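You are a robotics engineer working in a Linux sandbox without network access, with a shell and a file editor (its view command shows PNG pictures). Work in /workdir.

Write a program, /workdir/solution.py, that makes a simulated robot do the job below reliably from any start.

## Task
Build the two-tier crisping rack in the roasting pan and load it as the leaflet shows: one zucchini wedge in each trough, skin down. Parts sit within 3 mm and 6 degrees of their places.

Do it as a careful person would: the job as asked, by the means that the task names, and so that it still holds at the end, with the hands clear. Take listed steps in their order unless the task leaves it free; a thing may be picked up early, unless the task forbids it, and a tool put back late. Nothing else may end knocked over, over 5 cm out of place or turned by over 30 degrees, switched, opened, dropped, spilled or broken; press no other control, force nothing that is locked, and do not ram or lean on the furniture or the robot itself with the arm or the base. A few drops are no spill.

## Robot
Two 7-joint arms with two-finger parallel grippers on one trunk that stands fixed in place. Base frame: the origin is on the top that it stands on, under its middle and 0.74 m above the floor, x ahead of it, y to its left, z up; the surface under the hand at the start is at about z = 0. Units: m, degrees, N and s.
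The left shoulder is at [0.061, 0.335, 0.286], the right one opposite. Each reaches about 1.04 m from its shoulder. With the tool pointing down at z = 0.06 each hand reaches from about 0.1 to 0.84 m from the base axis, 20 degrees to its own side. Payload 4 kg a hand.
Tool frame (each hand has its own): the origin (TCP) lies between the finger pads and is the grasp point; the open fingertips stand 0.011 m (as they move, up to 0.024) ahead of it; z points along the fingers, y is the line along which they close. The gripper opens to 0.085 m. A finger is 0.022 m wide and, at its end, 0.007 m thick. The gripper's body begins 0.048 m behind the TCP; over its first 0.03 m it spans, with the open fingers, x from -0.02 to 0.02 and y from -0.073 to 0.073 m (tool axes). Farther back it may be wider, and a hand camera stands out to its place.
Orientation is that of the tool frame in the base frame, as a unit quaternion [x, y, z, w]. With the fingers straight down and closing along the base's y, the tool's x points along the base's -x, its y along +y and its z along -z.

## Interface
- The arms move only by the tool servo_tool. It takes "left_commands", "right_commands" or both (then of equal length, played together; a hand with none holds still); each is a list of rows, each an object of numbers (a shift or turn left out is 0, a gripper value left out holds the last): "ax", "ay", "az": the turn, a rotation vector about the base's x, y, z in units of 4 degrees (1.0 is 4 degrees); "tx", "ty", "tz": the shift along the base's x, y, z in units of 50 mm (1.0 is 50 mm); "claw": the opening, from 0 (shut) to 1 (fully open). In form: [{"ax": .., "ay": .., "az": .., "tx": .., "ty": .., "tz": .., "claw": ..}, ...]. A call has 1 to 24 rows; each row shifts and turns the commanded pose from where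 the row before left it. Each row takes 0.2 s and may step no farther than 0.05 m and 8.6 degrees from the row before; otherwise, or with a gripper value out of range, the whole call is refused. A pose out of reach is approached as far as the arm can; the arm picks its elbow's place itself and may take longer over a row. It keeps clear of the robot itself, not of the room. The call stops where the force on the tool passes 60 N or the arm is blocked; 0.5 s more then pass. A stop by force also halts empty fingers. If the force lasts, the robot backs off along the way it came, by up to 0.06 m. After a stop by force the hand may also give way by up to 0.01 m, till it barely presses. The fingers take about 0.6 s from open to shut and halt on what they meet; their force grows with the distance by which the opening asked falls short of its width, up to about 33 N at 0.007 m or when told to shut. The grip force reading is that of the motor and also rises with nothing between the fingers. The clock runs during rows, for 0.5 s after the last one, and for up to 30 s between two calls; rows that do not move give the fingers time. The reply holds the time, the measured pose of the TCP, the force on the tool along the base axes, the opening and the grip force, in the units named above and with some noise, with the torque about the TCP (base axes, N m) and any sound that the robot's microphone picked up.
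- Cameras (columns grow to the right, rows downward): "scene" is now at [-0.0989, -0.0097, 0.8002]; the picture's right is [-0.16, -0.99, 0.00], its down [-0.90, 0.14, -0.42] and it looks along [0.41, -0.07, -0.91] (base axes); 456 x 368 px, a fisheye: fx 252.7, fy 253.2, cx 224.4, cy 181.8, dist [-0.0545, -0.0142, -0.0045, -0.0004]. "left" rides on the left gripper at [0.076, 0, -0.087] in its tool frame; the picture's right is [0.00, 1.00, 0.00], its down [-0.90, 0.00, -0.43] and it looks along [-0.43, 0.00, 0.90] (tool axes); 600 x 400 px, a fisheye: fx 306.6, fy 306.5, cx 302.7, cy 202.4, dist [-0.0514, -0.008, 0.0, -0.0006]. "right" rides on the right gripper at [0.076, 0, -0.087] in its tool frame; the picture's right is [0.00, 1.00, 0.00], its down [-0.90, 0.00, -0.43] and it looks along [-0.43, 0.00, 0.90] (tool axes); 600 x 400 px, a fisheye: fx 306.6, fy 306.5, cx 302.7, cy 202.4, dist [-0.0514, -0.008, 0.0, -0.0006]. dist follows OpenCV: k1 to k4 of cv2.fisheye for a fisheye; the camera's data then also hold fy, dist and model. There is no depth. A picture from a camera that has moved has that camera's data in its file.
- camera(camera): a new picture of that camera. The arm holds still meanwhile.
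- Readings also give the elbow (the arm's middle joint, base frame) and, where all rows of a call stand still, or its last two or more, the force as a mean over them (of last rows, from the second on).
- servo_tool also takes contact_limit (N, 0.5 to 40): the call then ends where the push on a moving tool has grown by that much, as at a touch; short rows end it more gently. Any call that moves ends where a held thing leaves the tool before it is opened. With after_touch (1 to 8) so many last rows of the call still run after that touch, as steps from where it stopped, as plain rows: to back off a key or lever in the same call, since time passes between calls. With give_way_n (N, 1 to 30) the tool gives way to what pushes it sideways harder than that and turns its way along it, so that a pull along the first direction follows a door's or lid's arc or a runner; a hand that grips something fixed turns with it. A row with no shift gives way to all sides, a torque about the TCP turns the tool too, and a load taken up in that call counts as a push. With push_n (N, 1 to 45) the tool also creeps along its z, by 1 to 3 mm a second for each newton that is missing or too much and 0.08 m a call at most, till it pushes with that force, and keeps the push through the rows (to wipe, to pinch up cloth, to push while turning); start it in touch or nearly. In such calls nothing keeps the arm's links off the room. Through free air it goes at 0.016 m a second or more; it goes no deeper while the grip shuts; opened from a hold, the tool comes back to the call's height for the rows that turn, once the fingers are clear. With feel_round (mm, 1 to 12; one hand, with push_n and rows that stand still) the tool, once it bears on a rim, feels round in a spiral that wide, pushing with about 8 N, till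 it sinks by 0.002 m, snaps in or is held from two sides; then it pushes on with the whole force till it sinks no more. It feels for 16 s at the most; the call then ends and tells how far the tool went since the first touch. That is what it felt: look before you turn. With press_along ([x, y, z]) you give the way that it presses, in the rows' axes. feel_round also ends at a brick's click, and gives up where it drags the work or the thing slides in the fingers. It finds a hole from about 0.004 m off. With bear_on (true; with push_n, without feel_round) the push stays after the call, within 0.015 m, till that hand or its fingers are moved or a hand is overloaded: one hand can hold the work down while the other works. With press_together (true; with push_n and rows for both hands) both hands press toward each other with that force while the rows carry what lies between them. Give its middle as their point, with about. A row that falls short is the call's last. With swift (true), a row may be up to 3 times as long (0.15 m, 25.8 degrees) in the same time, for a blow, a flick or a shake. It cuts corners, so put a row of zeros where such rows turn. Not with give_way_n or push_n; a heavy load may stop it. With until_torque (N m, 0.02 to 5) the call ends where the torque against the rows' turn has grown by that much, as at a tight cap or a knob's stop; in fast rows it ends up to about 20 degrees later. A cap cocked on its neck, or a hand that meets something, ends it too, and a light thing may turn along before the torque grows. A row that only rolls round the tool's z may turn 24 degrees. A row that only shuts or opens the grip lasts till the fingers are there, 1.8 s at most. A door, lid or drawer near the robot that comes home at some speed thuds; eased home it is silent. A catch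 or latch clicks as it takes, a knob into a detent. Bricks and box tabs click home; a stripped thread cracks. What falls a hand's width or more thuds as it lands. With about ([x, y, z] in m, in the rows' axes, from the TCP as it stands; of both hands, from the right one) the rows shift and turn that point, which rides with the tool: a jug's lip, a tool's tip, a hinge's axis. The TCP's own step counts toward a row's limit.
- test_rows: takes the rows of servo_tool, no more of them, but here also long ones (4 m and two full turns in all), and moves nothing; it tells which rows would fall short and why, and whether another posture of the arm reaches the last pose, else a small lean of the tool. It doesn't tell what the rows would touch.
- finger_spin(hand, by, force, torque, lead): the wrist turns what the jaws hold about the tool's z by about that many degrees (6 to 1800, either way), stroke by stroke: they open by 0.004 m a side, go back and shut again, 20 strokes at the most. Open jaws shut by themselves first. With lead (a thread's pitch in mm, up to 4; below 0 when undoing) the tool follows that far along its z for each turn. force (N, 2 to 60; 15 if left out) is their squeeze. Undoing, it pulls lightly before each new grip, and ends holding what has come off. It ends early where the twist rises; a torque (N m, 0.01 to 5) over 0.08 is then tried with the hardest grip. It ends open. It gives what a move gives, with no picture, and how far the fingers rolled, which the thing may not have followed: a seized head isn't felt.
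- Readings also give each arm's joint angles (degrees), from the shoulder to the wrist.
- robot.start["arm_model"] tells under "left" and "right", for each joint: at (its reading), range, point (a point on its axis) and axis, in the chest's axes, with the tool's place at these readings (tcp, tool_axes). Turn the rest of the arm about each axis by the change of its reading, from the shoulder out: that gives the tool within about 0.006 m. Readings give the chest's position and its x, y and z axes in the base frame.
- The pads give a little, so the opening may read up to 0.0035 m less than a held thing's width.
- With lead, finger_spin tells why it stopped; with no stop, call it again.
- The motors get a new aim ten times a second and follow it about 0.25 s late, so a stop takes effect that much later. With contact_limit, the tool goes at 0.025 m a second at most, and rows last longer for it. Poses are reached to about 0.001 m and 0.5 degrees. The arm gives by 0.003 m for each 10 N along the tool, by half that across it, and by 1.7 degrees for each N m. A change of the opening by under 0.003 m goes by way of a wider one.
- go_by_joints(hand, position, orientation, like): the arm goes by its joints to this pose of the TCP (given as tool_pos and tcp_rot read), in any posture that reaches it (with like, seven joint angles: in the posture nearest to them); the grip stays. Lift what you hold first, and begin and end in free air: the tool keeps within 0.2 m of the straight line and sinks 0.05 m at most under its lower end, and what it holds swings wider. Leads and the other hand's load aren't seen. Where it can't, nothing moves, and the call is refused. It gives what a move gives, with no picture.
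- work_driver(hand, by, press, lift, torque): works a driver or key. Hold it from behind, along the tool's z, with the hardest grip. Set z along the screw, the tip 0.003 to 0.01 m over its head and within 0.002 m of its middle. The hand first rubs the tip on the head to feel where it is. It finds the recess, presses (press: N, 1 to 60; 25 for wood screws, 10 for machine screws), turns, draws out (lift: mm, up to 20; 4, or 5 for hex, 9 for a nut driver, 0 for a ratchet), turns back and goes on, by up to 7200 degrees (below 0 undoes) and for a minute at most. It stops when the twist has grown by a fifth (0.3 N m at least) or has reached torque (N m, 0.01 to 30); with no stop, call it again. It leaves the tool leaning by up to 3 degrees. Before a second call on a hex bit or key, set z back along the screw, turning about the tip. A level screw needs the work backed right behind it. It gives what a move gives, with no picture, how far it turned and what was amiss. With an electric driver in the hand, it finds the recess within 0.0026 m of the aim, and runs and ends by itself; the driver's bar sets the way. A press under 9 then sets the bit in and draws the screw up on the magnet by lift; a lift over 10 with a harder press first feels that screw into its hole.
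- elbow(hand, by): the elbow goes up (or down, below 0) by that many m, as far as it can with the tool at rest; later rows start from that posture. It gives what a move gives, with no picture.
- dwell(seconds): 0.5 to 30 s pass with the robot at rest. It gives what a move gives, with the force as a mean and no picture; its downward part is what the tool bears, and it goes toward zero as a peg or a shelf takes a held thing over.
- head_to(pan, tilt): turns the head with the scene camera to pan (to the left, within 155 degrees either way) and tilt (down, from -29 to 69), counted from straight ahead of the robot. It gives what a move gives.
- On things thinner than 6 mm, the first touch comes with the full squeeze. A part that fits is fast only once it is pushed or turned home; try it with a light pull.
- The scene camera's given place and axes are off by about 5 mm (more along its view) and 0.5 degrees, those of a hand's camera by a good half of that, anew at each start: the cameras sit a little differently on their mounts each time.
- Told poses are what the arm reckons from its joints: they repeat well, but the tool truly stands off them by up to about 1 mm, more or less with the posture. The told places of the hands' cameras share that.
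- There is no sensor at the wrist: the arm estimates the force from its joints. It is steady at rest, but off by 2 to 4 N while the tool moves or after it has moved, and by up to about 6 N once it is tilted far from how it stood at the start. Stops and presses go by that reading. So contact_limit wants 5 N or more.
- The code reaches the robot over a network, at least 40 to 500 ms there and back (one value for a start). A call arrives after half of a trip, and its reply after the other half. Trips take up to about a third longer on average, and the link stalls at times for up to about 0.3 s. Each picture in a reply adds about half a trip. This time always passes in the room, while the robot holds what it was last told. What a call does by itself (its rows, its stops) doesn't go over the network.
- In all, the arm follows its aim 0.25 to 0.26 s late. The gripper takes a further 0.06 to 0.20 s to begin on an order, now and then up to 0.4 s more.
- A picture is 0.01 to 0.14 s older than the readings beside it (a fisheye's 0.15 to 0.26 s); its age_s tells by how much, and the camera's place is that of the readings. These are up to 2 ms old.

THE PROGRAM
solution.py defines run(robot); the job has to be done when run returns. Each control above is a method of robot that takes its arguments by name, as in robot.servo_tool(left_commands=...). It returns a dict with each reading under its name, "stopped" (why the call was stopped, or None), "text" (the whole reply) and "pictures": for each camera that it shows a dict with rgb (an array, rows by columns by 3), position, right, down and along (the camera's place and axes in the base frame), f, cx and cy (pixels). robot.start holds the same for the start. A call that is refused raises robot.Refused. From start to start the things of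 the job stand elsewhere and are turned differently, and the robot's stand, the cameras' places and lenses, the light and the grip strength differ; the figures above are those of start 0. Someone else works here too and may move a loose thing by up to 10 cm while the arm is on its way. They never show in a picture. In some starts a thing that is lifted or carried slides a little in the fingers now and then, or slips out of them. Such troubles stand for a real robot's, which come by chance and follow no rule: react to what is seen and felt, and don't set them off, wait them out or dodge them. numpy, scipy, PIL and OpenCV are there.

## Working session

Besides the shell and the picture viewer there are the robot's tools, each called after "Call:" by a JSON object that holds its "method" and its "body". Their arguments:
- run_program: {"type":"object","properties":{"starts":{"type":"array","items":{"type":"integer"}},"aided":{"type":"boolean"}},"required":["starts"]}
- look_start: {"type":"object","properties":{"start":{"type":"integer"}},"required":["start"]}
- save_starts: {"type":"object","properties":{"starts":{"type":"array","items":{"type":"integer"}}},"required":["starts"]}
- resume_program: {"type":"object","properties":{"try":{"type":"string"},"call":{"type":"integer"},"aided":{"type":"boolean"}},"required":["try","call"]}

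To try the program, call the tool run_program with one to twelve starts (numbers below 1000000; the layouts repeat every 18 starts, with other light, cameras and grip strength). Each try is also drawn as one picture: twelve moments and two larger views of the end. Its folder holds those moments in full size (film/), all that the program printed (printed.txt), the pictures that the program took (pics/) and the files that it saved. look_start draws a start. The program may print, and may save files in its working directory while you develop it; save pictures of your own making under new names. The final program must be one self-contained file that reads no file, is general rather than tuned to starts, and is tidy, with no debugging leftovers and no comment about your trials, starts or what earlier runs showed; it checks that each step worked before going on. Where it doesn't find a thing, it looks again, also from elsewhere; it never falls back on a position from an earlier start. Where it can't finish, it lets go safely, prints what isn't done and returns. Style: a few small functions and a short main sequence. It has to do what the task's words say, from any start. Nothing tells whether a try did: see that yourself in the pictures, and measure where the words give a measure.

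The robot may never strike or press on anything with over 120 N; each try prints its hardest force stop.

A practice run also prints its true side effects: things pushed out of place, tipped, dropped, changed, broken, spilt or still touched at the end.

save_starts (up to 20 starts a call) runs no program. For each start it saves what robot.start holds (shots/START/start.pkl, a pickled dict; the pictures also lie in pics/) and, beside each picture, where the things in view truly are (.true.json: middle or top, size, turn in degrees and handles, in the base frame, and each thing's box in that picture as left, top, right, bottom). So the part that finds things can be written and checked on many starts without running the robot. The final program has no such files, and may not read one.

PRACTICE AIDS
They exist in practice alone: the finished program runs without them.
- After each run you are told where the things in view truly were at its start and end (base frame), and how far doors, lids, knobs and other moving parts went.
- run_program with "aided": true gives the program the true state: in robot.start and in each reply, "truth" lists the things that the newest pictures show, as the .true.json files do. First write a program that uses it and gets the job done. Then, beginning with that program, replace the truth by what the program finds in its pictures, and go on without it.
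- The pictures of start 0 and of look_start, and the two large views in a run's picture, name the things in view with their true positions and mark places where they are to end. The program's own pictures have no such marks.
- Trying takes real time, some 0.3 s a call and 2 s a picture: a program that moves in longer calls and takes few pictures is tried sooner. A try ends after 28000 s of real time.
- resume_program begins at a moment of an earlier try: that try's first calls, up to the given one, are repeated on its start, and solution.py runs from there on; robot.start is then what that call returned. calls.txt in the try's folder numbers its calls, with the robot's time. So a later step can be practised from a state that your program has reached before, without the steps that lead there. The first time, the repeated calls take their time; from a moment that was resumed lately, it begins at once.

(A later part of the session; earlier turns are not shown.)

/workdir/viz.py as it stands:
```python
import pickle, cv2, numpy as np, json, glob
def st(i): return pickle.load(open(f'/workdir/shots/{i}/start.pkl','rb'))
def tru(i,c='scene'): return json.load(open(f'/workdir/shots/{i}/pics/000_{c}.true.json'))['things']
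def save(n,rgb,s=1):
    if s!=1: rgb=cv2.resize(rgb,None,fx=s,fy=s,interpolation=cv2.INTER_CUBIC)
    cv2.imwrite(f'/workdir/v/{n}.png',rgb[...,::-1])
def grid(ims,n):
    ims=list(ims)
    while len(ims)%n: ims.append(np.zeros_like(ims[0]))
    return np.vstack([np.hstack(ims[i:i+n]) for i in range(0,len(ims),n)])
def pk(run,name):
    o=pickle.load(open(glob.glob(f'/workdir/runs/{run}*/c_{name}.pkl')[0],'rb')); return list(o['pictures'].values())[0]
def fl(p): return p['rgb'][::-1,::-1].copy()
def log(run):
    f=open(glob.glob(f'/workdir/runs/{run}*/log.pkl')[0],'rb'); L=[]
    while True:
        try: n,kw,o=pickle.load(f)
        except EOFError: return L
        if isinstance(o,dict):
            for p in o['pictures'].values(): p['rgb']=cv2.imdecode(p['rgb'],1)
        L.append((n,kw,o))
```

```bash
cd /workdir && cat dbg_tail.py && cat dev.py && cat rs.py && cat x10.py && ls
```

```text
# ======== development only
import pickle as _pk, time as _tm, traceback as _tb
_R = None
_N = open('notes.txt', 'w')
def note(*a):
    print('%3d %5.0f' % (_R._n, _R.t), *a, file=_N, flush=True)
class Logged:
    def __init__(s, r):
        s._r = r; s.start = r.start; s.Refused = r.Refused; s._f = open('log.pkl', 'wb'); s._n = 0; s.t = 0; s.truth = []; s._dump('start', {}, r.start)
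    def _dump(s, n, kw, o):
        if isinstance(o, dict):
            s.t = o.get('t', s.t)
            if n == 'camera': s.truth = o.get('truth', [])
            o = dict(o); o['pictures'] = {c: {**p, 'rgb': cv2.imencode('.png', p['rgb'])[1]} for c, p in o.get('pictures', {}).items()}
        _pk.dump((n, kw, o), s._f); s._f.flush()
    def __getattr__(s, n):
        def f(**kw):
            s._n += 1
            try: o = getattr(s._r, n)(**kw)
            except s.Refused as e:
                s._dump(n, kw, str(e)); note('REFUSED', n, str(e)[:90]); raise
            s._dump(n, kw, o); s.latest = o
            if o.get('stopped') and 'contact_limit' not in kw: note('STOP', n, o['stopped'])
            for h in SIDE:
                if h + '_elbow' in o and n in ('servo_tool', 'go_by_joints') and (h + '_commands' in kw or kw.get('hand') == h):
                    T = pose(Rotation.from_quat(o[h + '_tcp_rot']).as_matrix(), o[h + '_tool_pos'])
                    d = np.linalg.norm(arm_at(h, solve_arm(h, T))[1][7, :3] - o[h + '_elbow'])
                    if d > 0.08 and abs(d - s.__dict__.get('_d', 0)) > 0.04: note('elbow off %.2f' % d, h, n, o[h + '_elbow']); s._d = d
            return o
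        return f
_TN = {'tray': ('trough tray', 0.024), 'post': ('rack post', 0), 'wedge': ('zucchini wedge', 0.0145), 'roasting pan': ('roasting pan', 0.012)}
def _vs(thing):
    if thing.model.name not in _TN: return ''
    name, c = _TN[thing.model.name]; p = apply(thing.pose, Z * c)
    ts = [t for t in _R.truth if t['name'] == name]
    if not ts: return ''
    t = min(ts, key=lambda t: np.linalg.norm(p - t['centre']))
    return 'err %s tilt %.0f/%s' % (((p - t['centre']) * 1000).round(1).tolist(), tilt_of(thing.pose), t['tilt'])
def _wrap(owner, name, after):
    g = globals() if owner is None else None
    f = g[name] if g else getattr(owner, name)
    def w(*a, **k):
        r = f(*a, **k); after(r, *a, **k); return r
    if g: g[name] = w
    else: setattr(owner, name, w)
_U = open('fits.pkl', 'wb')
def _update(cell, thing, views, freedom=None, _f=Cell.update):
    before = thing.pose; r = _f(cell, thing, views, freedom)
    d = inv(before) @ thing.pose
    note('  fit', thing.model.name, 'held' if thing.base in cell.arms else '', len(views), '%.2f' % thing.share, 'OK' if r else 'NO', (d[:3, 3] * 1000).round(1).tolist(), rotation_between(np.eye(4), d).round(1).tolist(), _vs(thing))
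    _pk.dump(dict(n=_R._n, name=thing.model.name, before=before, after=thing.pose, share=thing.share, ok=r, held=thing.base in cell.arms, freedom=freedom, views=[(v.n, v.camera, v.gain, v.tool, v.opening) for v in views],
                  things=[(t.model.name, t.pose, bool(t.base)) for t in cell.things]), _U); _U.flush()
    return r
Cell.update = _update
def _snap(arm, _f=Arm.snap):
    p, T, w = _f(arm); p['n'] = _R._n; return p, T, w
Arm.snap = _snap
def _view(r, arm, picture, tool, opening): r.n, r.gain, r.tool, r.opening = picture['n'], arm.gain, tool, opening
_wrap(Arm, 'view', _view)
_wrap(Arm, 'lower', lambda r, arm, T, b: note('  lower gap %.1f' % (r * 1000), 'touch' if arm.stopped else '', 'xy', ((arm.pose - T)[:2, 3] * 1000).round(1).tolist(), _R.latest[arm.hand + '_contact_force']))
_wrap(Arm, 'grip', lambda r, arm, w: w < 0.034 and note('  grip %.3f -> %.4f' % (w, arm.opening), _R.latest[arm.hand + '_grasp_force']))
def _ident(r, cell, views, *a):
    note('found', ' '.join('%s%s%.2f' % (t.model.name[:2], 'L' if tilt_of(t.pose) > 35 else '', t.share) for t in cell.things))
    _pk.dump(dict(n=_R._n, name='survey', views=[(v.n, v.camera, v.gain, v.tool, v.opening) for v in views], edges=(cell.right_edge, cell.left_edge), things=[(t.model.name, t.pose, bool(t.base)) for t in cell.things]), _U); _U.flush()
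_wrap(Cell, 'identify', _ident)
def _pick(cell, move, _f=pick_up):
    T = move.turned @ move.grasp
    note('PICK', move.part.model.name, move.arm.hand, 'cost %.1f' % move.cost, move.part.pose[:3, 3].round(3).tolist(), 'yaw %.0f lean %.0f off %.0f' % (yaw_of(T), tilt_of(move.grasp), apply(move.grasp, Z * 0.023)[0] * 1000), '->', move.seat.name, move.seat.offset[:2, 3].tolist()); return _f(cell, move)
pick_up = _pick
def _push(cell, s, _f=push):
    note('SHOVE', s.part.model.name, s.arm.hand, 'seated' if s.part.base else 'loose', 'open %.3f' % s.grip.opening, s.part.pose[:3, 3].round(3).tolist(), (s.way[:3, 3] * 1000).round(1).tolist(), round(yaw_of(s.way))); return _f(cell, s)
push = _push
def _seated(cell, seat, views, _f=check_seated):
    _f(cell, seat, views)
    note('SEATED' if len(views) == 1 else ' insp', seat.name, 'misfit %.2f' % seat.misfit(), (seat.error()[:3, 3] * 1000).round(1).tolist(), rotation_between(np.eye(4), seat.error()).round(1).tolist())
check_seated = _seated
def _back(*a, _f=put_back): note('PUTBACK'); return _f(*a)
put_back = _back
def _init(s, m): note('TROUBLE', m); Exception.__init__(s, m)
Trouble.__init__ = _init
def run(robot, _f=run):
    global _R
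    _R = Logged(robot)
    _f(_R)
    note('END')
import glob,sys,time,os
_src=''.join(open(f).read() for f in sorted(glob.glob('/workdir/src/[a-z]_*.py')))
open('/tmp/SRC.py','w').write(_src)
exec(compile(_src,'/tmp/SRC.py','exec'))
from viz import *
np.set_printoptions(precision=4,suppress=True,linewidth=170)
def toolof(o,h): return pose(Rotation.from_quat(o[h+'_tcp_rot']).as_matrix(),o[h+'_tool_pos'])
def shots(run):
    out=[]; 
    for i,(n,kw,o) in enumerate(log(run)):
        if not isinstance(o,dict): continue
        if 'left_tool_pos' in o: last=o
        if n=='camera':
            c=kw['camera']; out.append(dict(i=i,cam=c,pic=o['pictures'][c],tool=None if c=='scene' else toolof(last,c),w=last.get(c+'_grip_width',0.085),truth=o.get('truth',[]),t=last['t']))
    return out
def issurvey(s): return s['tool'] is not None and abs(s['tool'][2,3]-0.25)<0.003 and abs(s['tool'][0,3]-0.3)<0.003
def load(run,only=issurvey,verbose=False):
    S=shots(run); V=[]
    for h in SIDE:
        Sh=[s for s in S if s['cam']==h and issurvey(s)][:8]
        mount,gain,share=calibrate([s['pic'] for s in Sh],inv(Sh[0]['tool'])@camera_pose(Sh[0]['pic']))
        if verbose: print(run,h,len(Sh),(mount[:3,3]*1000).round(1),gain.round(2),round(share,2))
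        for s in S:
            if s['cam']==h and only(s):
                v=View(s['pic'],s['tool']@mount,gain); w=min(s['w'],0.0853)
                v.hide(moved(s['tool'],np.r_[finger_balls(w),hand_balls(w)])); v.shot=s; v.tool=s['tool']; v.hand=h; V.append(v)
    V.sort(key=lambda v:v.shot['i'])
    return V,S
RUNS=sorted([os.path.basename(p) for p in glob.glob('/workdir/runs/00[78]_*')],key=lambda r:int(r.split('start')[1])%18)
def draw(v,items,k=2,mask=True,crop=None):
    im=np.clip(v.colour,0,255).astype(np.uint8)
    if mask: im[...,0]=np.where(v.clear>0,im[...,0],np.minimum(255,im[...,0].astype(int)+50))
    im=cv2.resize(im,None,fx=k,fy=k,interpolation=cv2.INTER_CUBIC)
    for m,T in items:
        e=m.edges(apply(inv(T),v.camera[:3,3])); uv=v.project(apply(T,e[:,:3]))
        for p in uv: cv2.circle(im,tuple(np.round(((p+0.5)*k-0.5)*16).astype(int).tolist()),14,(255,0,255),-1,cv2.LINE_AA,4)
    if crop is not None:
        c=((v.project(np.array(crop[0],float))+0.5)*k).astype(int); r=int(crop[1]*k)
        im=cv2.getRectSubPix(im,(2*r,2*r),(float(c[0]),float(c[1])))
    return im
def truths(S,name):
    d={}
    for s in S:
        if s['tool'] is not None and not issurvey(s): continue
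        for t in s['truth']:
            if t['name']==name: d[tuple(t['centre'])]=t
    return list(d.values())
def mosaic(V,area,z,cell=0.001):
    P=plane(area,z,cell); best=np.full(P.shape[:2],-1.0); out=np.zeros(P.shape[:2]+(3,),np.float32)
    for v in V:
        uv=v.project(P); w=unit(v.camera[:3,3]-P)[...,2]*(sample(v.clear,uv)>0.99); m=w>best
        out[m]=sample(v.colour,uv)[m]; best[m]=w[m]
    return np.clip(out,0,255).astype(np.uint8)[::-1,::-1].copy()
def fits(run):
    f=open(glob.glob(f'/workdir/runs/{run}*/fits.pkl')[0],'rb'); L=[]
    while True:
        try: L.append(pickle.load(f))
        except EOFError: return L
_LOG={}
def getlog(run):
    if run not in _LOG: _LOG.clear(); _LOG[run]=log(run)
    return _LOG[run]
def mkview(run,rec):
    n,cam,gain,tool,w=rec; o=getlog(run)[n][2]; hand,p=list(o['pictures'].items())[0]
    a=Arm.__new__(Arm); a.mount,a.gain=inv(tool)@cam,gain; v=a.view(p,tool,w); v.truth=o.get('truth',[]); v.tool=tool; v.hand=hand; v.n=n; v.w=w; return v
MODELS={m.name:m for m in (PAN,TRAY,POST,WEDGE,PLATTER,LEAFLET)}
def rawlog(run):
    f=open(glob.glob(f'/workdir/runs/{run}*/log.pkl')[0],'rb'); L=[]
    while True:
        try: L.append(pickle.load(f))
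        except EOFError: return L
def getlog(run):
    if run not in _LOG: _LOG.clear(); _LOG[run]=rawlog(run)
    return _LOG[run]
def mkview(run,rec):
    n,cam,gain,tool,w=rec; o=getlog(run)[n][2]; hand,p=list(o['pictures'].items())[0]; p={**p,'rgb':cv2.imdecode(p['rgb'],1)}
    a=Arm.__new__(Arm); a.mount,a.gain=inv(tool)@cam,gain; v=a.view(p,tool,w); v.truth=o.get('truth',[]); v.tool=tool; v.hand=hand; v.n=n; v.w=w; return v
def inspections(runs):
    for run in runs:
        F=fits(run)
        for k,f in enumerate(F[:-1]):
            if f['name']=='roasting pan' and len(f['views'])>=2 and F[k+1]['name']=='tray' and F[k+1]['n']==f['n']:
                yield run,f,[mkview(run,r) for r in f['views']],[Thing(MODELS[n],T) for n,T,b in f['things'] if b],F[k+1]['after']
R13=['013_start%d'%s for s in range(8)]
class FA:
    def __init__(s,h): s.hand=h
def blank():
    c=Cell.__new__(Cell); c.arms=[FA(h) for h in SIDE]; c.failed_picks=[]; c.doubts=[]; c.tours=0
    root=Seat(PAN,'pan'); c.pan=root.part=Thing(PAN,np.eye(4)); c.stages=rack_stages(root); c.seats=sum(c.stages,[]); c.things=[]; return c
def recell(run,n,views=False):
    "the cell as it was known at the last record up to call n"
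    F=[f for f in fits(run) if f['n']<=n]; sv=[f for f in F if f['name']=='survey'][-1]; c=blank()
    c.right_edge,c.left_edge=sv['edges']; V=[mkview(run,r) for r in sv['views']]
    area=[(0.03,c.right_edge+0.02),(0.6,c.left_edge-0.02)]
    c.cloth,c.bare=find_cloth(V,area),patches(V,area,'blue',10)
    th=F[-1]['things']; c.pan.local=th[0][1]; c.things=[c.pan]+[Thing(MODELS[n],T) for n,T,b in th[1:]]
    for seat in c.seats:
        for t,(n,T,b) in zip(c.things,th):
            if b and seat.base.part and not seat.part and t.model is seat.model and not t.base and seat.misfit(t)<3.5: seat.take(t,T)
    return (c,V) if views else c
import sys,glob,pickle,re,numpy as np
def records(d):
    f=open(d+'/log.pkl','rb')
    while True:
        try: yield pickle.load(f)
        except EOFError: return
def judge(things):
    """things: list of (name, centre, yaw, tilt); errors against the places in the pan"""
    pan=[t for t in things if t[0]=='roasting pan'][-1]; a=np.radians(pan[2]+90); R=np.array([[np.cos(a),np.sin(a)],[-np.sin(a),np.cos(a)]])
    P={'trough tray':[(0,0,28),(0,0,90)],'rack post':[(x,y,43) for x in(-48,48) for y in(-120,120)],'zucchini wedge':[(0,y,z) for z in(26,88) for y in(-87,-36,36,87)]}
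    out=[];worst=[0,0]
    for n,ps in P.items():
        for p in ps:
            c=[(np.r_[R@(np.array(t[1][:2])-pan[1][:2]),t[1][2]]*1000-p,t) for t in things if t[0]==n]
            c=[x for x in c if np.linalg.norm(x[0])<14]
            if not c: out.append('%s%s:-'%(n.split()[1][0],list(p))); continue
            e,t=c[-1]; ang=0 if 'post' in n else (t[2]-pan[2]+45)%90-45
            d=np.linalg.norm(e); g=np.hypot(ang,t[3]); worst=[max(worst[0],d),max(worst[1],g)]
            if d>2.1 or g>3.5: out.append('%s%s:%s y%d t%d'%(n.split()[1][0],list(p),e.round().astype(int).tolist(),ang,t[3]))
    return 'worst %.1f mm %.0f deg '%tuple(worst)+' '.join(out).replace(', ',',')
if __name__=='__main__':
  for d in sorted(glob.glob('/workdir/runs/%s*'%sys.argv[1]),key=lambda d:int(d.split('start')[1].split('_')[0])):
    N=open(d+'/notes.txt').read().splitlines(); st=int(d.split('start')[1].split('_')[0])
    seen=[]
    for n,kw,o in records(d):
        if n=='camera' and isinstance(o,dict): seen+=[(t['name'],t['centre'],t['yaw'],t['tilt']) for t in o.get('truth',[]) if 'yaw' in t]
    print('==',d.split('/')[-1],'L%d'%(st%18),N[-1][:60],'|',open(d+'/printed.txt').read().strip().splitlines()[-1:][0][:60],'|',judge(seen) if seen else '')
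    for l in N:
        if re.search('TROUBLE|SHOVE|PUTBACK|REFUSED|TURN',l) or ('found' in l and len(l.split())!=20): print('    ',l[:135].replace('the commanded pose is now the measured one',''))

def run(robot):
    global _R
    _R = robot = Logged(robot)
    arm = Arm(robot, 'left'); arm.gain = 1.0
    rt = Arm(robot, 'right'); rt.gain = 1.0
    arm.check_at = rt.check_at = lambda *a: None
    def truth(name): return [t for t in robot.latest['truth'] if t['name'] == name]
    arm.go(pointing_down((0.35, 0.45, 0.33), 90)); arm.snap()
    c = np.array(truth('orange t-shirt')[0]['centre']); s0 = truth('orange t-shirt')[0]
    arm.go(pointing_down((0.35, c[1] - 0.1, 0.25), 90)); arm.snap()
    w = min(truth('zucchini wedge'), key=lambda t: np.linalg.norm(c - t['centre']))
    a = rot(Z, w['yaw'] + 90) @ X
    a *= np.sign(a @ (np.array(w['centre']) - c))
    yaw = np.degrees(np.arctan2(-a[1], -a[0]))
    W = upright(np.array(w['centre']) * [1, 1, 0], yaw)
    print(s0)
    ims = []
    def state(tag):
        p, _, _ = rt.snap(); tr = robot.latest['truth']; r = robot.dwell(seconds=0.5); arm.read(r)
        s = [t for t in tr if 'shirt' in t['name']]; k = min([t for t in tr if 'wedge' in t['name']], key=lambda t: np.linalg.norm(rt.pose[:3, 3] - t['centre']))
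        print(tag, s and ((s[0]['centre'] - c) * 1000).round().tolist(), 'wedge', k['centre'], k['tilt'], rt.opening, 'L', arm.pose[:3, 3].round(3), r['left_contact_force'], 'R', r['right_contact_force'])
        im = cv2.resize(p['rgb'][:, 100:500], (250, 250), interpolation=cv2.INTER_AREA); cv2.putText(im, tag, (5, 15), 0, 0.5, (255, 255, 0), 1); ims.append(im)
        cv2.imwrite('strip.png', np.hstack(ims)[..., ::-1])
    def to(k, P, l=0.006, g=3, **o): k.servo(k.rows(steps(k.pose, P, l, g)), **o); k.stopped and print('stopped', k.stopped[:90])
    pin = W @ tips_at((PINX, 0, 0.004), 0.042, PINLEAN, 0)
    for lean in range(-30, -66, -4):
        tool = W @ tips_at((-0.032, 0, 0.001), 0.031, lean, down_to(0, lean))
        gap = clearance(moved(tool, hand_balls(0.036)), moved(pin, hand_balls(0.042)), 0.03)
        if gap > 0.012 and joint_margin(solve_arm('right', tool)) > 3: break
    print('lean', lean, gap, joint_margin(solve_arm('left', pin)))
    arm.go(shift(0, 0.08, 0.22) @ pin); arm.grip(0.042)
    rt.go(pointing_down((0.35, 0.0, 0.25), 45)); rt.go(shift(0, -0.06, 0.14) @ tool); rt.grip(0.036); rt.slide(shift(z=0.05) @ tool); print('gap', rt.lower(tool, 0.001)); rt.grip(0.0262)
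    T = rt.pose
    arm.slide(shift(z=0.06) @ pin @ shift(z=-0.06)); arm.slide(pin @ shift(z=-0.06)); to(arm, pin, 0.004, contact_limit=10)
    arm.servo([{}] * 8, push_n=12, bear_on=True); state('pressed')
    for k in (0.02, 0.04, 0.06, 0.10):
        to(rt, shift(*(a * k + Z * min(0.008 + k * 0.3, 0.04))) @ T, 0.003); state('pull %.3f' % k)
    to(rt, shift(z=0.06) @ rt.pose, 0.02)
    to(arm, arm.pose @ shift(z=-0.15), 0.015); state('up')
    arm.go(pointing_down((0.3, c[1] - 0.02, 0.33), 90)); arm.snap(); print(truth('orange t-shirt'))
PINX, PINLEAN = 0.022, 8
P.npy
ba0.py
cL0.npy
cR0.npy
cal.pkl
cands.pkl
cands2.pkl
cells.pkl
col.py
dbg_head.py
dbg_tail.py
dev.py
kin.py
lib0.py
lib1.py
mk.sh
mot0.py
pics
pv.py
rs.py
runs
shots
solution.py
src
src_v1
start0
t1.py
t10.py
t11.py
t12.py
t13.py
t14.py
t15.py
t16.py
t17.py
t18.py
t19.py
t2.py
t20.py
t21.py
t22.py
t23.py
t24.py
t25.py
t26.py
t27.py
t28.py
t29.py
t3.py
t30.py
t31.py
t32.py
t4.py
t40.py
t41.py
t42.py
t43.py
t44.py
t45.py
t46.py
t47.py
t5.py
t6.py
t7.py
t8.py
t9.py
v
vis0.py
viz.py
x1.py
x10.py
x2.py
x4.py
x5.py
x6.py
x7.py
x8.py
x9.py
xrel.py
```

```bash
cd /workdir && cat t43.py t45.py t47.py t27.py; cat t31.py; cat t29.py; cat pv.py
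```

```text
from dev import *
import collections
def surveys(runs):
    for run in runs:
        for f in fits(run):
            if f['name']=='survey': yield run,f
def truth_of(V):
    d={}
    for v in V:
        for t in v.truth: d[(t['name'],)+tuple(np.round(np.array(t['centre'])*250))]=t
    return list(d.values())
TN={'tray':('trough tray',0.024),'post':('rack post',0),'wedge':('zucchini wedge',0.0145),'roasting pan':('roasting pan',0.012)}
def near(tr,name,T):
    n,c=TN[name]; p=apply(T,Z*c); ts=[t for t in tr if t['name']==n]
    return min(np.linalg.norm(p-t['centre']) for t in ts) if ts else 9
if __name__=='__main__':
  for run,f in surveys(['013_start3']):
    V=[mkview(run,r) for r in f['views']]; tr=truth_of(V)
    area=[(0.03,f['edges'][0]+0.02),(0.6,f['edges'][1]-0.02)]
    print(run,f['n'],[(t['centre'],t['tilt']) for t in tr if t['name']=='rack post'])
    t0=time.time()
    for p in sorted(find_parts(V,POST,area),key=lambda p:-p.share)[:12]: print('  ',p.pose[:3,3].round(3),round(tilt_of(p.pose)),'%.2f'%p.share,'err %.0f'%(1000*near(tr,'post',p.pose)))
    print(time.time()-t0)
    cv2.imwrite('v/a.png',mosaic(V,[(0.05,-0.5),(0.52,0.2)],0.01,0.0008)[...,::-1]); break
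from t43 import *
def allsurveys():
    for run in RUNS:
        V,S=load(run); e=find_mat([s for s in S if s['cam']=='scene'][0]['pic'])
        yield run,0,V,sum([truths(S,n) for n in ('rack post','zucchini wedge','trough tray','roasting pan')],[]),e
    for run,f in surveys(R13):
        if run[-1] in '2347' and f['n']>100 and f['n']%3: continue
        V=[mkview(run,r) for r in f['views']]; yield run,f['n'],V,truth_of(V),f['edges']
if __name__=='__main__':
  out=[]
  for run,n,V,tr,e in allsurveys():
    area=[(0.03,e[0]+0.02),(0.6,e[1]-0.02)]
    for model in (WEDGE,POST):
        Vm=[v.without_cloth() for v in V] if model is WEDGE else V
        for p in find_parts(Vm,model,area):
            if p.share<0.35: continue
            nv=sorted(V,key=lambda v:apart(v.camera,p.pose))[:5]
            if model is WEDGE:
                pts=apply(p.pose,chain((-0.042,0,0.017),(0.042,0,0.017),0,9)[:,:3])
                f=[coverage(nv,pts,'green',g).mean() for g in (15,20,28)]+[coverage(nv,pts,'red',16).mean()]
            else:
                pts=ring(p.pose[:3,3]*[1,1,0],0.03,16)[:,:3]
                f=[coverage(nv,pts,'blue',10).mean(),coverage(nv,p.balls()[:5,:3],'blue',10).mean(),coverage(nv,p.balls()[:5,:3],'green',20).mean()]
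            out.append((run,n,model.name,p.pose,p.share,near(tr,model.name,p.pose),f))
    pickle.dump(out,open('cands.pkl','wb'))
from t45 import *
C=pickle.load(open('cands.pkl','rb')); out=[]
for run,n,V,tr,e in allsurveys():
    others=[c for c in C if c[:2]==(run,n) and c[2]=='wedge' and c[5]<0.006]
    obs=[Thing(WEDGE,c[3]) for c in others]+[Thing(TRAY,upright(np.array(t['centre'])-0.024*Z,t['yaw']+90)) for t in tr if t['name']=='trough tray']
    for c in C:
        if c[:2]!=(run,n): continue
        nv=sorted(V,key=lambda v:apart(v.camera,c[3]))[:7]
        if c[2]=='post' and c[4]>0.45 and not Thing(POST,c[3]).overlaps(obs):
            null=np.mean([fit(nv,POST,shift(x,y)@c[3],[1e-5]*6,(2,))[1] for x,y in product((-0.005,0.005),repeat=2)])
            out.append(c+(null,))
        if c[2]=='wedge' and c[5]<0.006 and n==0:
            pts=apply(c[3],[(x,y,0.015) for x in np.linspace(-0.045,0.045,10) for y in (-0.009,0.009)])
            cv=coverage(nv[:3],pts,'red',16)
            if cv.mean()>0.005: print(run,int(run.split('start')[1])%18,c[3][:3,3].round(3),'%.2f'%c[4],'%.3f'%cv.mean(),cv.reshape(-1,2).sum(1).round(1))
pickle.dump(out,open('cands2.pkl','wb'))
for name,f in (('share',lambda c:c[4]),('null',lambda c:c[4]-c[7]),('both',lambda c:c[4]-c[7]+0.1*c[6][0])):
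    print(name,'true',np.round(sorted(f(c) for c in out if c[5]<0.006)[:12],2),'ghost',np.round(sorted(f(c) for c in out if c[5]>0.04)[-12:],2))
from dev import *
res={}
for run,f,V,things,tr in inspections(R13):
    for v in V: v.cold=v.colour[...,2]-v.colour[...,0]
    W=[v.without(things) for v in V]; b=f['before']; s=run[9:]
    tp=[t for v in V for t in v.truth if t['name']=='roasting pan'][-1]['centre']
    tt=min([t['centre'] for v in V for t in v.truth if t['name']=='trough tray'],key=lambda c:np.linalg.norm(c-apply(tr,Z*0.024)))
    te=apply(tr,Z*0.024)-tt
    for name,m in (('blue',PAN),('grey',PAN._replace(channel='grey',contrast=4)),('cold',PAN._replace(channel='cold',contrast=2))):
        T,sh=fit(W,m,at_height(b,0),PAN.freedom)
        res.setdefault((s,V[0].hand,bool(tr[2,3]>0.03),name),[]).append(np.r_[(apply(T,Z*0.012)-tp-te)*1000,sh])
keys=sorted({k[:3] for k in res})
for k in keys:
    print(k,len(res[k+('blue',)]),*['| %s %s sd %.1f'%(nm,np.mean(res[k+(nm,)],0).round(1),np.std(res[k+(nm,)],0)[1]) for nm in('blue','grey','cold')])
from dev import *
# changes of the true state, call by call
def changes(run,a,b,names=None):
    L=getlog(run); known=[]
    for i,(n,kw,o) in enumerate(L[:b+1]):
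        if not isinstance(o,dict): continue
        h='left' if 'left_commands' in kw or kw.get('hand')=='left' or kw.get('camera')=='left' else 'right'
        now=[(t['name'],tuple(t['centre']),t.get('yaw'),t.get('tilt')) for t in o.get('truth',[]) if 'centre' in t and (names is None or any(x in t['name'] for x in names))]
        new=[t for t in now if not any(k[0]==t[0] and np.linalg.norm(np.subtract(k[1],t[1]))<0.0025 and abs((k[3] or 0)-(t[3] or 0))<3 for k in known)]
        known+=new
        if i>=a and (new or o.get('stopped')): print(i,n[:5],h[0],o.get(h+'_tool_pos',''),o.get(h+'_grip_width',''),(o.get('stopped') or '')[24:60],' '.join('%s%s y%s t%s'%(t[0].split()[-1][:6],list(t[1]),t[2],t[3]) for t in new))
changes(sys.argv[1],int(sys.argv[2]),int(sys.argv[3]),sys.argv[4:] or None)
from dev import *
def show(run,a,b,name,hand=None,near=None):
    L=getlog(run)
    for i in range(a,b+1):
        n,kw,o=L[i]
        if not isinstance(o,dict): print(i,n,o); continue
        h=hand or ('left' if 'left_commands' in kw or kw.get('hand')=='left' or kw.get('camera')=='left' else 'right')
        ts=[(t['centre'],t.get('yaw'),t.get('tilt')) for t in o.get('truth',[]) if t['name']==name and (near is None or np.hypot(*(np.array(t['centre'][:2])-near))<0.06)]
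        rows=kw.get(h+'_commands',[])
        print(i,n[:6],h[0],len(rows),rows[0].get('claw','') if rows else '',o.get(h+'_tool_pos',''),o.get(h+'_grip_width',''),o.get(h+'_contact_force',''),(o.get('stopped') or '')[:30],ts)
if __name__=='__main__':
    show(sys.argv[1],int(sys.argv[2]),int(sys.argv[3]),sys.argv[4],near=None if len(sys.argv)<6 else np.array(eval(sys.argv[5])))
from dev import *
# pv.py run:call ... pictures with the fitted things drawn
ims=[]
for a in sys.argv[1:]:
    run,n=a.split(':'); n=int(n); L=getlog(run)
    while L[n][0]!='camera': n-=1
    F=[f for f in fits(run) if f['n']==n and f['name']!='survey']
    if F: v=mkview(run,[r for f in F for r in f['views'] if r[0]==n][0]); im=draw(v,[(MODELS[f['name']],f['after']) for f in F],k=1,mask=False)
    else: im=cv2.imdecode(list(L[n][2]['pictures'].values())[0]['rgb'],1); im=cv2.resize(im,(600,400))
    cv2.putText(im,'%s:%d'%(run[-7:],n),(5,15),0,0.5,(255,255,0),1); ims.append(im)
save('a',grid(ims,2))
```

```bash
cd /workdir && python3 rs.py 013 2>&1 | cut -c1-220; ls runs | tail -50 | tr '\n' ' '; ls runs/013_start0*
```

```text
== 013_start0 L0 1451  1974 END | Not done: a upper tray is out of place; a wedge on the upper | worst 3.7 mm 1 deg w[0,-87,26]:[-4,1,0] y0 t0 w[0,36,26]:[-1,2,0] y0 t0 w[0,87,26]:[-1,2,0] y0 t0 w[0,-87,88]:[-3,-1,0] y0 
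     216   326 SHOVE tray left seated open 0.022 [0.308, -0.128, 0.004] [-0.4, 2.5, 0.0] 0
     245   368 SHOVE wedge left seated open 0.023 [0.306, -0.214, 0.011] [0.0, 0.0, 0.0] 0
     434   636 SHOVE tray left seated open 0.022 [0.308, -0.124, 0.066] [-0.8, -2.3, 0.0] 0
     462   677 SHOVE tray left seated open 0.022 [0.307, -0.126, 0.066] [-0.6, -2.4, 0.0] 0
     591   882 TROUBLE the wedge slipped in the fingers
     674  1006 TROUBLE the wedge is not where it was
     754  1118 SHOVE tray left seated open 0.022 [0.307, -0.125, 0.065] [-0.4, -2.1, 0.0] 0
     818  1209 SHOVE wedge left seated open 0.000 [0.302, -0.166, 0.073] [8.8, 0.0, 0.0] 0
     845  1239 SHOVE wedge right seated open 0.000 [0.306, -0.17, 0.093] [11.9, 0.0, 0.0] 0
     872  1280 TROUBLE the wedge on the upper tray is not in its place
     926  1349 TROUBLE the roasting pan was not found
     992  1428 TROUBLE the roasting pan was not found
     1064  1509 TROUBLE the roasting pan was not found
     1118  1577 TROUBLE the roasting pan was not found
     1184  1655 TROUBLE the roasting pan was not found
     1256  1738 TROUBLE the roasting pan was not found
     1310  1806 TROUBLE the roasting pan was not found
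     1376  1884 TROUBLE the roasting pan was not found
     1448  1966 TROUBLE the roasting pan was not found
== 013_start1 L1 828  1174 END | The rack is built and loaded. | worst 2.2 mm 2 deg w[0,-87,26]:[-1,2,0] y0 t2 w[0,-36,88]:[-1,2,0] y0 t0
     222   328 SHOVE tray left seated open 0.022 [0.334, -0.03, 0.003] [-0.2, 3.6, 0.0] 0
     373   538 SHOVE tray left seated open 0.022 [0.333, -0.025, 0.004] [0.3, -3.6, 0.0] -1
     402   580 SHOVE wedge left seated open 0.023 [0.331, -0.115, 0.011] [0.0, 0.0, 0.0] 0
     526   756 SHOVE wedge left loose open 0.016 [0.405, 0.423, 0.0] [0.0, 12.0, 0.0] 0
     573   829 SHOVE wedge left loose open 0.016 [0.228, 0.407, -0.002] [0.0, 19.0, 0.0] 0
     589   856 TROUBLE the left hand did not get there: stopped in row 3 (left hand): the held thing left the tool; the commanded pose is no
     663   961 SHOVE tray left seated open 0.022 [0.334, -0.026, 0.066] [-0.9, -2.3, 0.0] 0
     691  1001 SHOVE tray left seated open 0.022 [0.333, -0.027, 0.065] [-0.6, -1.9, 0.0] 0
     718  1029 SHOVE wedge left seated open 0.000 [0.336, 0.009, 0.073] [-5.8, 0.0, 0.0] 0
     745  1058 SHOVE tray left seated open 0.022 [0.333, -0.028, 0.065] [-1.0, 1.7, 0.0] 0
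     772  1087 SHOVE wedge left loose open 0.016 [0.229, 0.415, 0.001] [0.0, 12.0, 0.0] 0
== 013_start2 L2 1213  1894 END | The rack is built and loaded. | worst 2.6 mm 1 deg p[-48,120,43]:[2,1,0] y0 t0 p[48,120,43]:[2,1,0] y0 t0 w[0,36,26]:[1,2,0] y0 t0 w[0,87,88]:[3,0,0] y0 t0
      68   112 TROUBLE the tray is not where it was
     421   674 SHOVE tray left seated open 0.022 [0.278, -0.218, 0.004] [-1.9, 0.7, 0.0] 0
     485   760 TROUBLE the tray would not go into its place
     486   761 PUTBACK
     608   943 TROUBLE the tray would not go into its place
     609   944 PUTBACK
     719  1117 TROUBLE the tray would not go into its place
     720  1118 PUTBACK
     909  1425 TROUBLE the fingers landed on something beside the wedge
     989  1537 SHOVE wedge right loose open 0.016 [0.253, 0.019, 0.008] [0.0, 12.0, 0.0] 12
     1021  1596 TROUBLE the fingers landed on something beside the wedge
     1089  1697 SHOVE wedge right loose open 0.016 [0.255, 0.213, 0.001] [0.0, 12.0, 0.0] 0
     1136  1782 SHOVE wedge right loose open 0.016 [0.248, 0.021, 0.006] [0.0, 6.0, 0.0] 0
     1155  1811 SHOVE wedge right loose open 0.016 [0.253, 0.02, 0.005] [0.0, 6.0, 0.0] 12
== 013_start3 L3 1282  2500 END | Not done: a lower tray is out of place; a post is missing; a | worst 13.4 mm 2 deg t[0,0,28]:[1,4,0] y0 t0 t[0,0,90]:- p[-48,-120,43]:[0,4,0] y0 t0 p[-48,120,43]:- p[48,-120,43]:- p[48,1
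      96   180 SHOVE tray right seated open 0.022 [0.311, 0.076, 0.004] [-1.0, -0.5, 0.0] 0
     124   222 SHOVE tray right seated open 0.022 [0.309, 0.075, 0.004] [0.7, 0.6, 0.0] 0
     278   508 SHOVE tray right seated open 0.022 [0.309, 0.079, 0.004] [-0.5, -1.8, 0.0] 0
     349   644 TROUBLE the post slipped in the fingers
     417   776 TROUBLE no post can be taken
     498   938 TROUBLE no post can be taken
     567  1083 TROUBLE no post can be taken
     636  1222 TROUBLE no post can be taken
     717  1381 TROUBLE no post can be taken
     786  1526 TROUBLE no post can be taken
     855  1670 TROUBLE no post can be taken
     936  1827 TROUBLE no post can be taken
     1018  1997 TROUBLE the post slipped in the fingers
     1087  2132 TROUBLE no post can be taken
     1168  2290 SHOVE wedge right seated open 0.023 [0.31, 0.167, 0.011] [0.0, 0.0, 0.0] 0
     1196  2334 SHOVE wedge right seated open 0.023 [0.31, 0.166, 0.011] [0.0, 0.0, 0.0] 0
     1224  2377 SHOVE wedge right seated open 0.000 [0.31, 0.166, 0.011] [6.0, 0.0, 0.0] 0
     1278  2475 TROUBLE no post can be taken
== 013_start4 L4 1295  2333 END | The rack is built and loaded. | worst 2.0 mm 180 deg p[-48,120,43]:[1,0,0] y0 t180
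     219   393 SHOVE tray right seated open 0.022 [0.311, 0.277, 0.004] [-0.6, -1.9, 0.0] 0
     249   447 SHOVE wedge right seated open 0.000 [0.312, 0.24, 0.012] [-5.5, 0.0, 0.0] 0
     279   503 SHOVE wedge left seated open 0.000 [0.312, 0.312, 0.012] [-6.3, 0.0, 0.0] 0
     307   544 SHOVE wedge right seated open 0.000 [0.308, 0.313, 0.01] [6.0, 0.0, 0.0] 0
     337   600 SHOVE wedge right seated open 0.000 [0.312, 0.189, 0.012] [-5.7, 0.0, 0.0] 0
     367   652 SHOVE wedge right seated open 0.023 [0.31, 0.312, 0.011] [0.0, 0.0, 0.0] 0
     397   708 SHOVE wedge right seated open 0.023 [0.309, 0.24, 0.012] [0.0, 0.0, 0.0] 0
     428   763 SHOVE wedge left seated open 0.000 [0.312, 0.365, 0.011] [-6.2, 0.0, 0.0] 0
     456   804 SHOVE wedge left seated open 0.023 [0.31, 0.365, 0.01] [0.0, 0.0, 0.0] 0
     520   906 TROUBLE the post would not go into its place
     521   907 PUTBACK
     600  1047 SHOVE tray right seated open 0.022 [0.31, 0.272, 0.004] [-0.1, 3.9, 0.0] -1
     721  1271 REFUSED go_by_joints it found no way there; nothing moved
     723  1279 TROUBLE the right hand did not get there: it fell short
     804  1416 SHOVE wedge right seated open 0.000 [0.31, 0.24, 0.012] [6.0, 0.0, 0.0] 0
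     835  1471 TROUBLE no post can be taken
     904  1605 TROUBLE no post can be taken
     982  1750 REFUSED go_by_joints it found no way there; nothing moved
     984  1758 TROUBLE the right hand did not get there: it fell short
== 013_start5 L5 1480  2351 END | Not done: a wedge on the upper tray is missing. | worst 12.7 mm 2 deg t[0,0,28]:[-1,2,0] y0 t0 t[0,0,90]:[-1,2,0] y0 t0 p[-48,-120,43]:[-1,2,0] y0 t0 p[-48,120,43]:[-2,2,0] y0 t0 p[48,-1
     217   350 SHOVE tray left seated open 0.022 [0.319, -0.02, 0.004] [0.0, -1.5, 0.0] 1
     369   587 SHOVE tray left seated open 0.022 [0.319, -0.018, 0.004] [0.2, -3.4, 0.0] 0
     398   632 SHOVE tray left seated open 0.022 [0.318, -0.019, 0.004] [0.7, -1.8, 0.0] 0
     529   829 TROUBLE the wedge is not where it was
     603   947 SHOVE wedge left seated open 0.023 [0.326, 0.068, 0.073] [0.0, 0.0, 0.0] 0
     648  1020 TROUBLE the wedge slipped in the fingers
     648  1020 PUTBACK
     649  1025 TROUBLE the left hand did not get there: stopped in row 21 (left hand): the held thing left the tool; the commanded pose is n
     731  1152 TROUBLE the wedge is not where it was
     731  1152 PUTBACK
     799  1278 SHOVE wedge left loose open 0.016 [0.495, -0.329, 0.001] [0.0, -12.0, 0.0] 0
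     806  1308 TROUBLE the left hand did not get there: it fell short
     808  1311 TROUBLE the left hand did not get there: it fell short
     809  1312 TROUBLE the left hand did not get there: it fell short
     811  1315 TROUBLE the left hand did not get there: it fell short
     881  1403 found ro0.98 pl0.50 le0.68 tr0.81 we0.92 we0.89 we0.91 we0.90 po0.67 po0.76 po0.88 po0.87 tr0.76 we0.91 we0.91 we0.90
     889  1432 SHOVE wedge left loose open 0.016 [0.203, 0.421, -0.001] [0.0, 30.0, 0.0] 0
     937  1522 TROUBLE no loose wedge was found
     991  1599 found ro0.99 pl0.49 le0.73 tr0.81 we0.92 we0.89 we0.91 we0.90 po0.67 po0.76 po0.88 po0.87 tr0.71 we0.90 we0.91 we0.96
     999  1624 SHOVE tray left seated open 0.022 [0.319, -0.019, 0.066] [-0.2, -2.6, 0.0] 0
     1027  1667 SHOVE wedge left seated open 0.023 [0.311, -0.108, 0.074] [0.0, 0.0, 0.0] 0
     1054  1698 SHOVE wedge left seated open 0.000 [0.31, -0.106, 0.074] [5.8, 0.0, 0.0] 0
     1081  1730 TROUBLE no loose wedge was found
     1146  1816 found ro0.96 pl0.48 le0.61 tr0.81 we0.92 we0.89 we0.91 we0.90 po0.67 po0.76 po0.88 po0.87 tr0.75 we0.89 we0.88 we0.94
     1154  1844 SHOVE wedge left seated open 0.023 [0.324, 0.068, 0.073] [0.0, 0.0, 0.0] 0
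     1182  1886 TROUBLE no loose wedge was found
     1253  1977 found ro0.82 pl0.52 le0.68 tr0.81 we0.92 we0.89 we0.91 we0.90 po0.67 po0.76 po0.88 po0.87 tr0.79 we0.93 we0.90 we0.92
     1261  2003 TROUBLE no loose wedge was found
     1315  2079 found ro0.94 pl0.49 le0.76 tr0.81 we0.92 we0.89 we0.91 we0.90 po0.67 po0.76 po0.88 po0.87 tr0.74 we0.92 we0.90 we0.93
     1323  2107 TROUBLE no loose wedge was found
     1389  2194 found ro0.91 pl0.52 le0.65 tr0.81 we0.92 we0.89 we0.91 we0.90 po0.67 po0.76 po0.88 po0.87 tr0.72 we0.90 we0.86 we0.90
     1397  2221 TROUBLE no loose wedge was found
     1469  2313 found ro0.92 pl0.53 le0.68 tr0.81 we0.92 we0.89 we0.91 we0.90 po0.67 po0.76 po0.88 po0.87 tr0.74 we0.88 we0.92 we0.91
     1477  2342 TROUBLE no loose wedge was found
== 013_start6 L6 974  1470 END | The rack is built and loaded. | worst 3.2 mm 1 deg w[0,-36,26]:[-1,2,0] y0 t0 w[0,-87,88]:[-2,1,0] y0 t0 w[0,36,88]:[-1,3,0] y0 t0
     215   356 SHOVE wedge left seated open 0.023 [0.309, -0.157, 0.012] [0.0, 0.0, 0.0] 0
     243   390 SHOVE wedge left seated open 0.023 [0.308, -0.158, 0.01] [0.0, 0.0, 0.0] 0
     271   425 SHOVE wedge left seated open 0.023 [0.308, -0.158, 0.011] [0.0, 0.0, 0.0] 0
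     423   659 SHOVE tray left seated open 0.022 [0.309, -0.122, 0.004] [1.2, -4.4, 0.0] 0
     452   706 SHOVE wedge left seated open 0.023 [0.311, -0.087, 0.011] [0.0, 0.0, 0.0] 0
     480   741 SHOVE wedge left seated open 0.023 [0.31, -0.085, 0.011] [0.0, 0.0, 0.0] 0
     613   948 TROUBLE the wedge is not where it was
     688  1065 SHOVE tray left seated open 0.022 [0.31, -0.124, 0.066] [-0.6, -2.6, 0.0] 0
     716  1108 SHOVE tray left seated open 0.022 [0.31, -0.124, 0.065] [-1.1, -2.3, 0.0] 0
     743  1140 SHOVE tray left seated open 0.022 [0.31, -0.124, 0.066] [-0.4, -1.8, 0.0] 0
     836  1281 SHOVE wedge left seated open 0.023 [0.31, -0.086, 0.074] [0.0, 0.0, 0.0] 0
     864  1324 SHOVE wedge left seated open 0.000 [0.309, -0.086, 0.073] [5.6, 0.0, 0.0] 0
     891  1357 SHOVE wedge left seated open 0.023 [0.309, -0.086, 0.072] [0.0, 0.0, 0.0] 0
     918  1388 SHOVE wedge left seated open 0.000 [0.308, -0.211, 0.073] [6.1, 0.0, 0.0] 0
     945  1421 SHOVE wedge right seated open 0.023 [0.31, -0.034, 0.074] [0.0, 0.0, 0.0] 0
== 013_start7 L7 1270  2244 END | The rack is built and loaded. | worst 5.7 mm 1 deg t[0,0,28]:[-1,-4,0] y-1 t0 t[0,0,90]:[-1,-2,0] y-1 t0 p[-48,-120,43]:[-2,-3,0] y0 t0 p[-48,120,43]:[1,-2,0] y0 t0 p[48,-120,43]:[-2,-4,
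      96   164 SHOVE tray right seated open 0.022 [0.296, 0.076, 0.004] [-1.0, -2.3, 0.0] 0
     252   448 SHOVE tray right seated open 0.022 [0.295, 0.07, 0.004] [0.4, 3.1, 0.0] 0
     280   486 SHOVE wedge right seated open 0.023 [0.291, 0.163, 0.012] [0.0, 0.0, 0.0] 0
     308   525 SHOVE wedge right seated open 0.023 [0.299, -0.014, 0.011] [0.0, 0.0, 0.0] 0
     395   667 REFUSED go_by_joints it found no way there; nothing moved
     529   914 REFUSED go_by_joints it found no way there; nothing moved
     531   921 TROUBLE the right hand did not get there: it fell short
     605  1050 SHOVE wedge left loose open 0.016 [0.372, 0.515, 0.001] [0.0, 12.0, 0.0] 0
     655  1154 REFUSED go_by_joints it found no way there; nothing moved
     657  1164 TROUBLE the right hand did not get there: it fell short
     737  1298 SHOVE wedge right seated open 0.023 [0.292, 0.162, 0.074] [0.0, 0.0, 0.0] 0
     765  1333 REFUSED go_by_joints it found no way there; nothing moved
     767  1351 TROUBLE the right hand did not get there: it fell short
     835  1472 SHOVE wedge left loose open 0.016 [0.388, 0.395, 0.006] [0.0, -6.0, 0.0] 0
     866  1543 TROUBLE the fingers landed on something beside the wedge
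     971  1751 REFUSED go_by_joints it found no way there; nothing moved
     973  1761 TROUBLE the right hand did not get there: it fell short
     1053  1890 SHOVE tray right seated open 0.022 [0.295, 0.07, 0.066] [0.2, 2.8, 0.0] 0
     1081  1926 REFUSED go_by_joints it found no way there; nothing moved
     1083  1940 TROUBLE the right hand did not get there: it fell short
     1151  2060 SHOVE tray right seated open 0.022 [0.295, 0.071, 0.066] [-0.1, 2.3, 0.0] 0
     1178  2096 SHOVE tray right seated open 0.022 [0.295, 0.071, 0.066] [-0.2, 2.8, 0.0] 0
     1242  2202 SHOVE wedge right seated open 0.000 [0.3, -0.017, 0.074] [-5.7, 0.0, 0.0] 0
007_start45 007_start48 007_start49 007_start50 007_start51 008_start40 008_start44 008_start46 008_start47 008_start52 008_start53 009_start0 009_start1 009_start4 010_start0 011_start0 012_start0 013_start0 013_start1 013_start2 013_start3 013_start4 013_start5 013_start6 013_start7 014_start0 015_start0 016_start0 017_start0 018_start0 019_start0 019_start10 019_start13 019_start5 020_start10 020_start13 020_start5 021_start10 022_start5 023_start5 024_start5 025_start5 026_start5 027_start10 027_start5 028_start10 028_start5 029_start0 029_start13 029_start5 calls.txt
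film
film.png
fits.pkl
log.pkl
notes.txt
pics
printed.txt
solution.py
```

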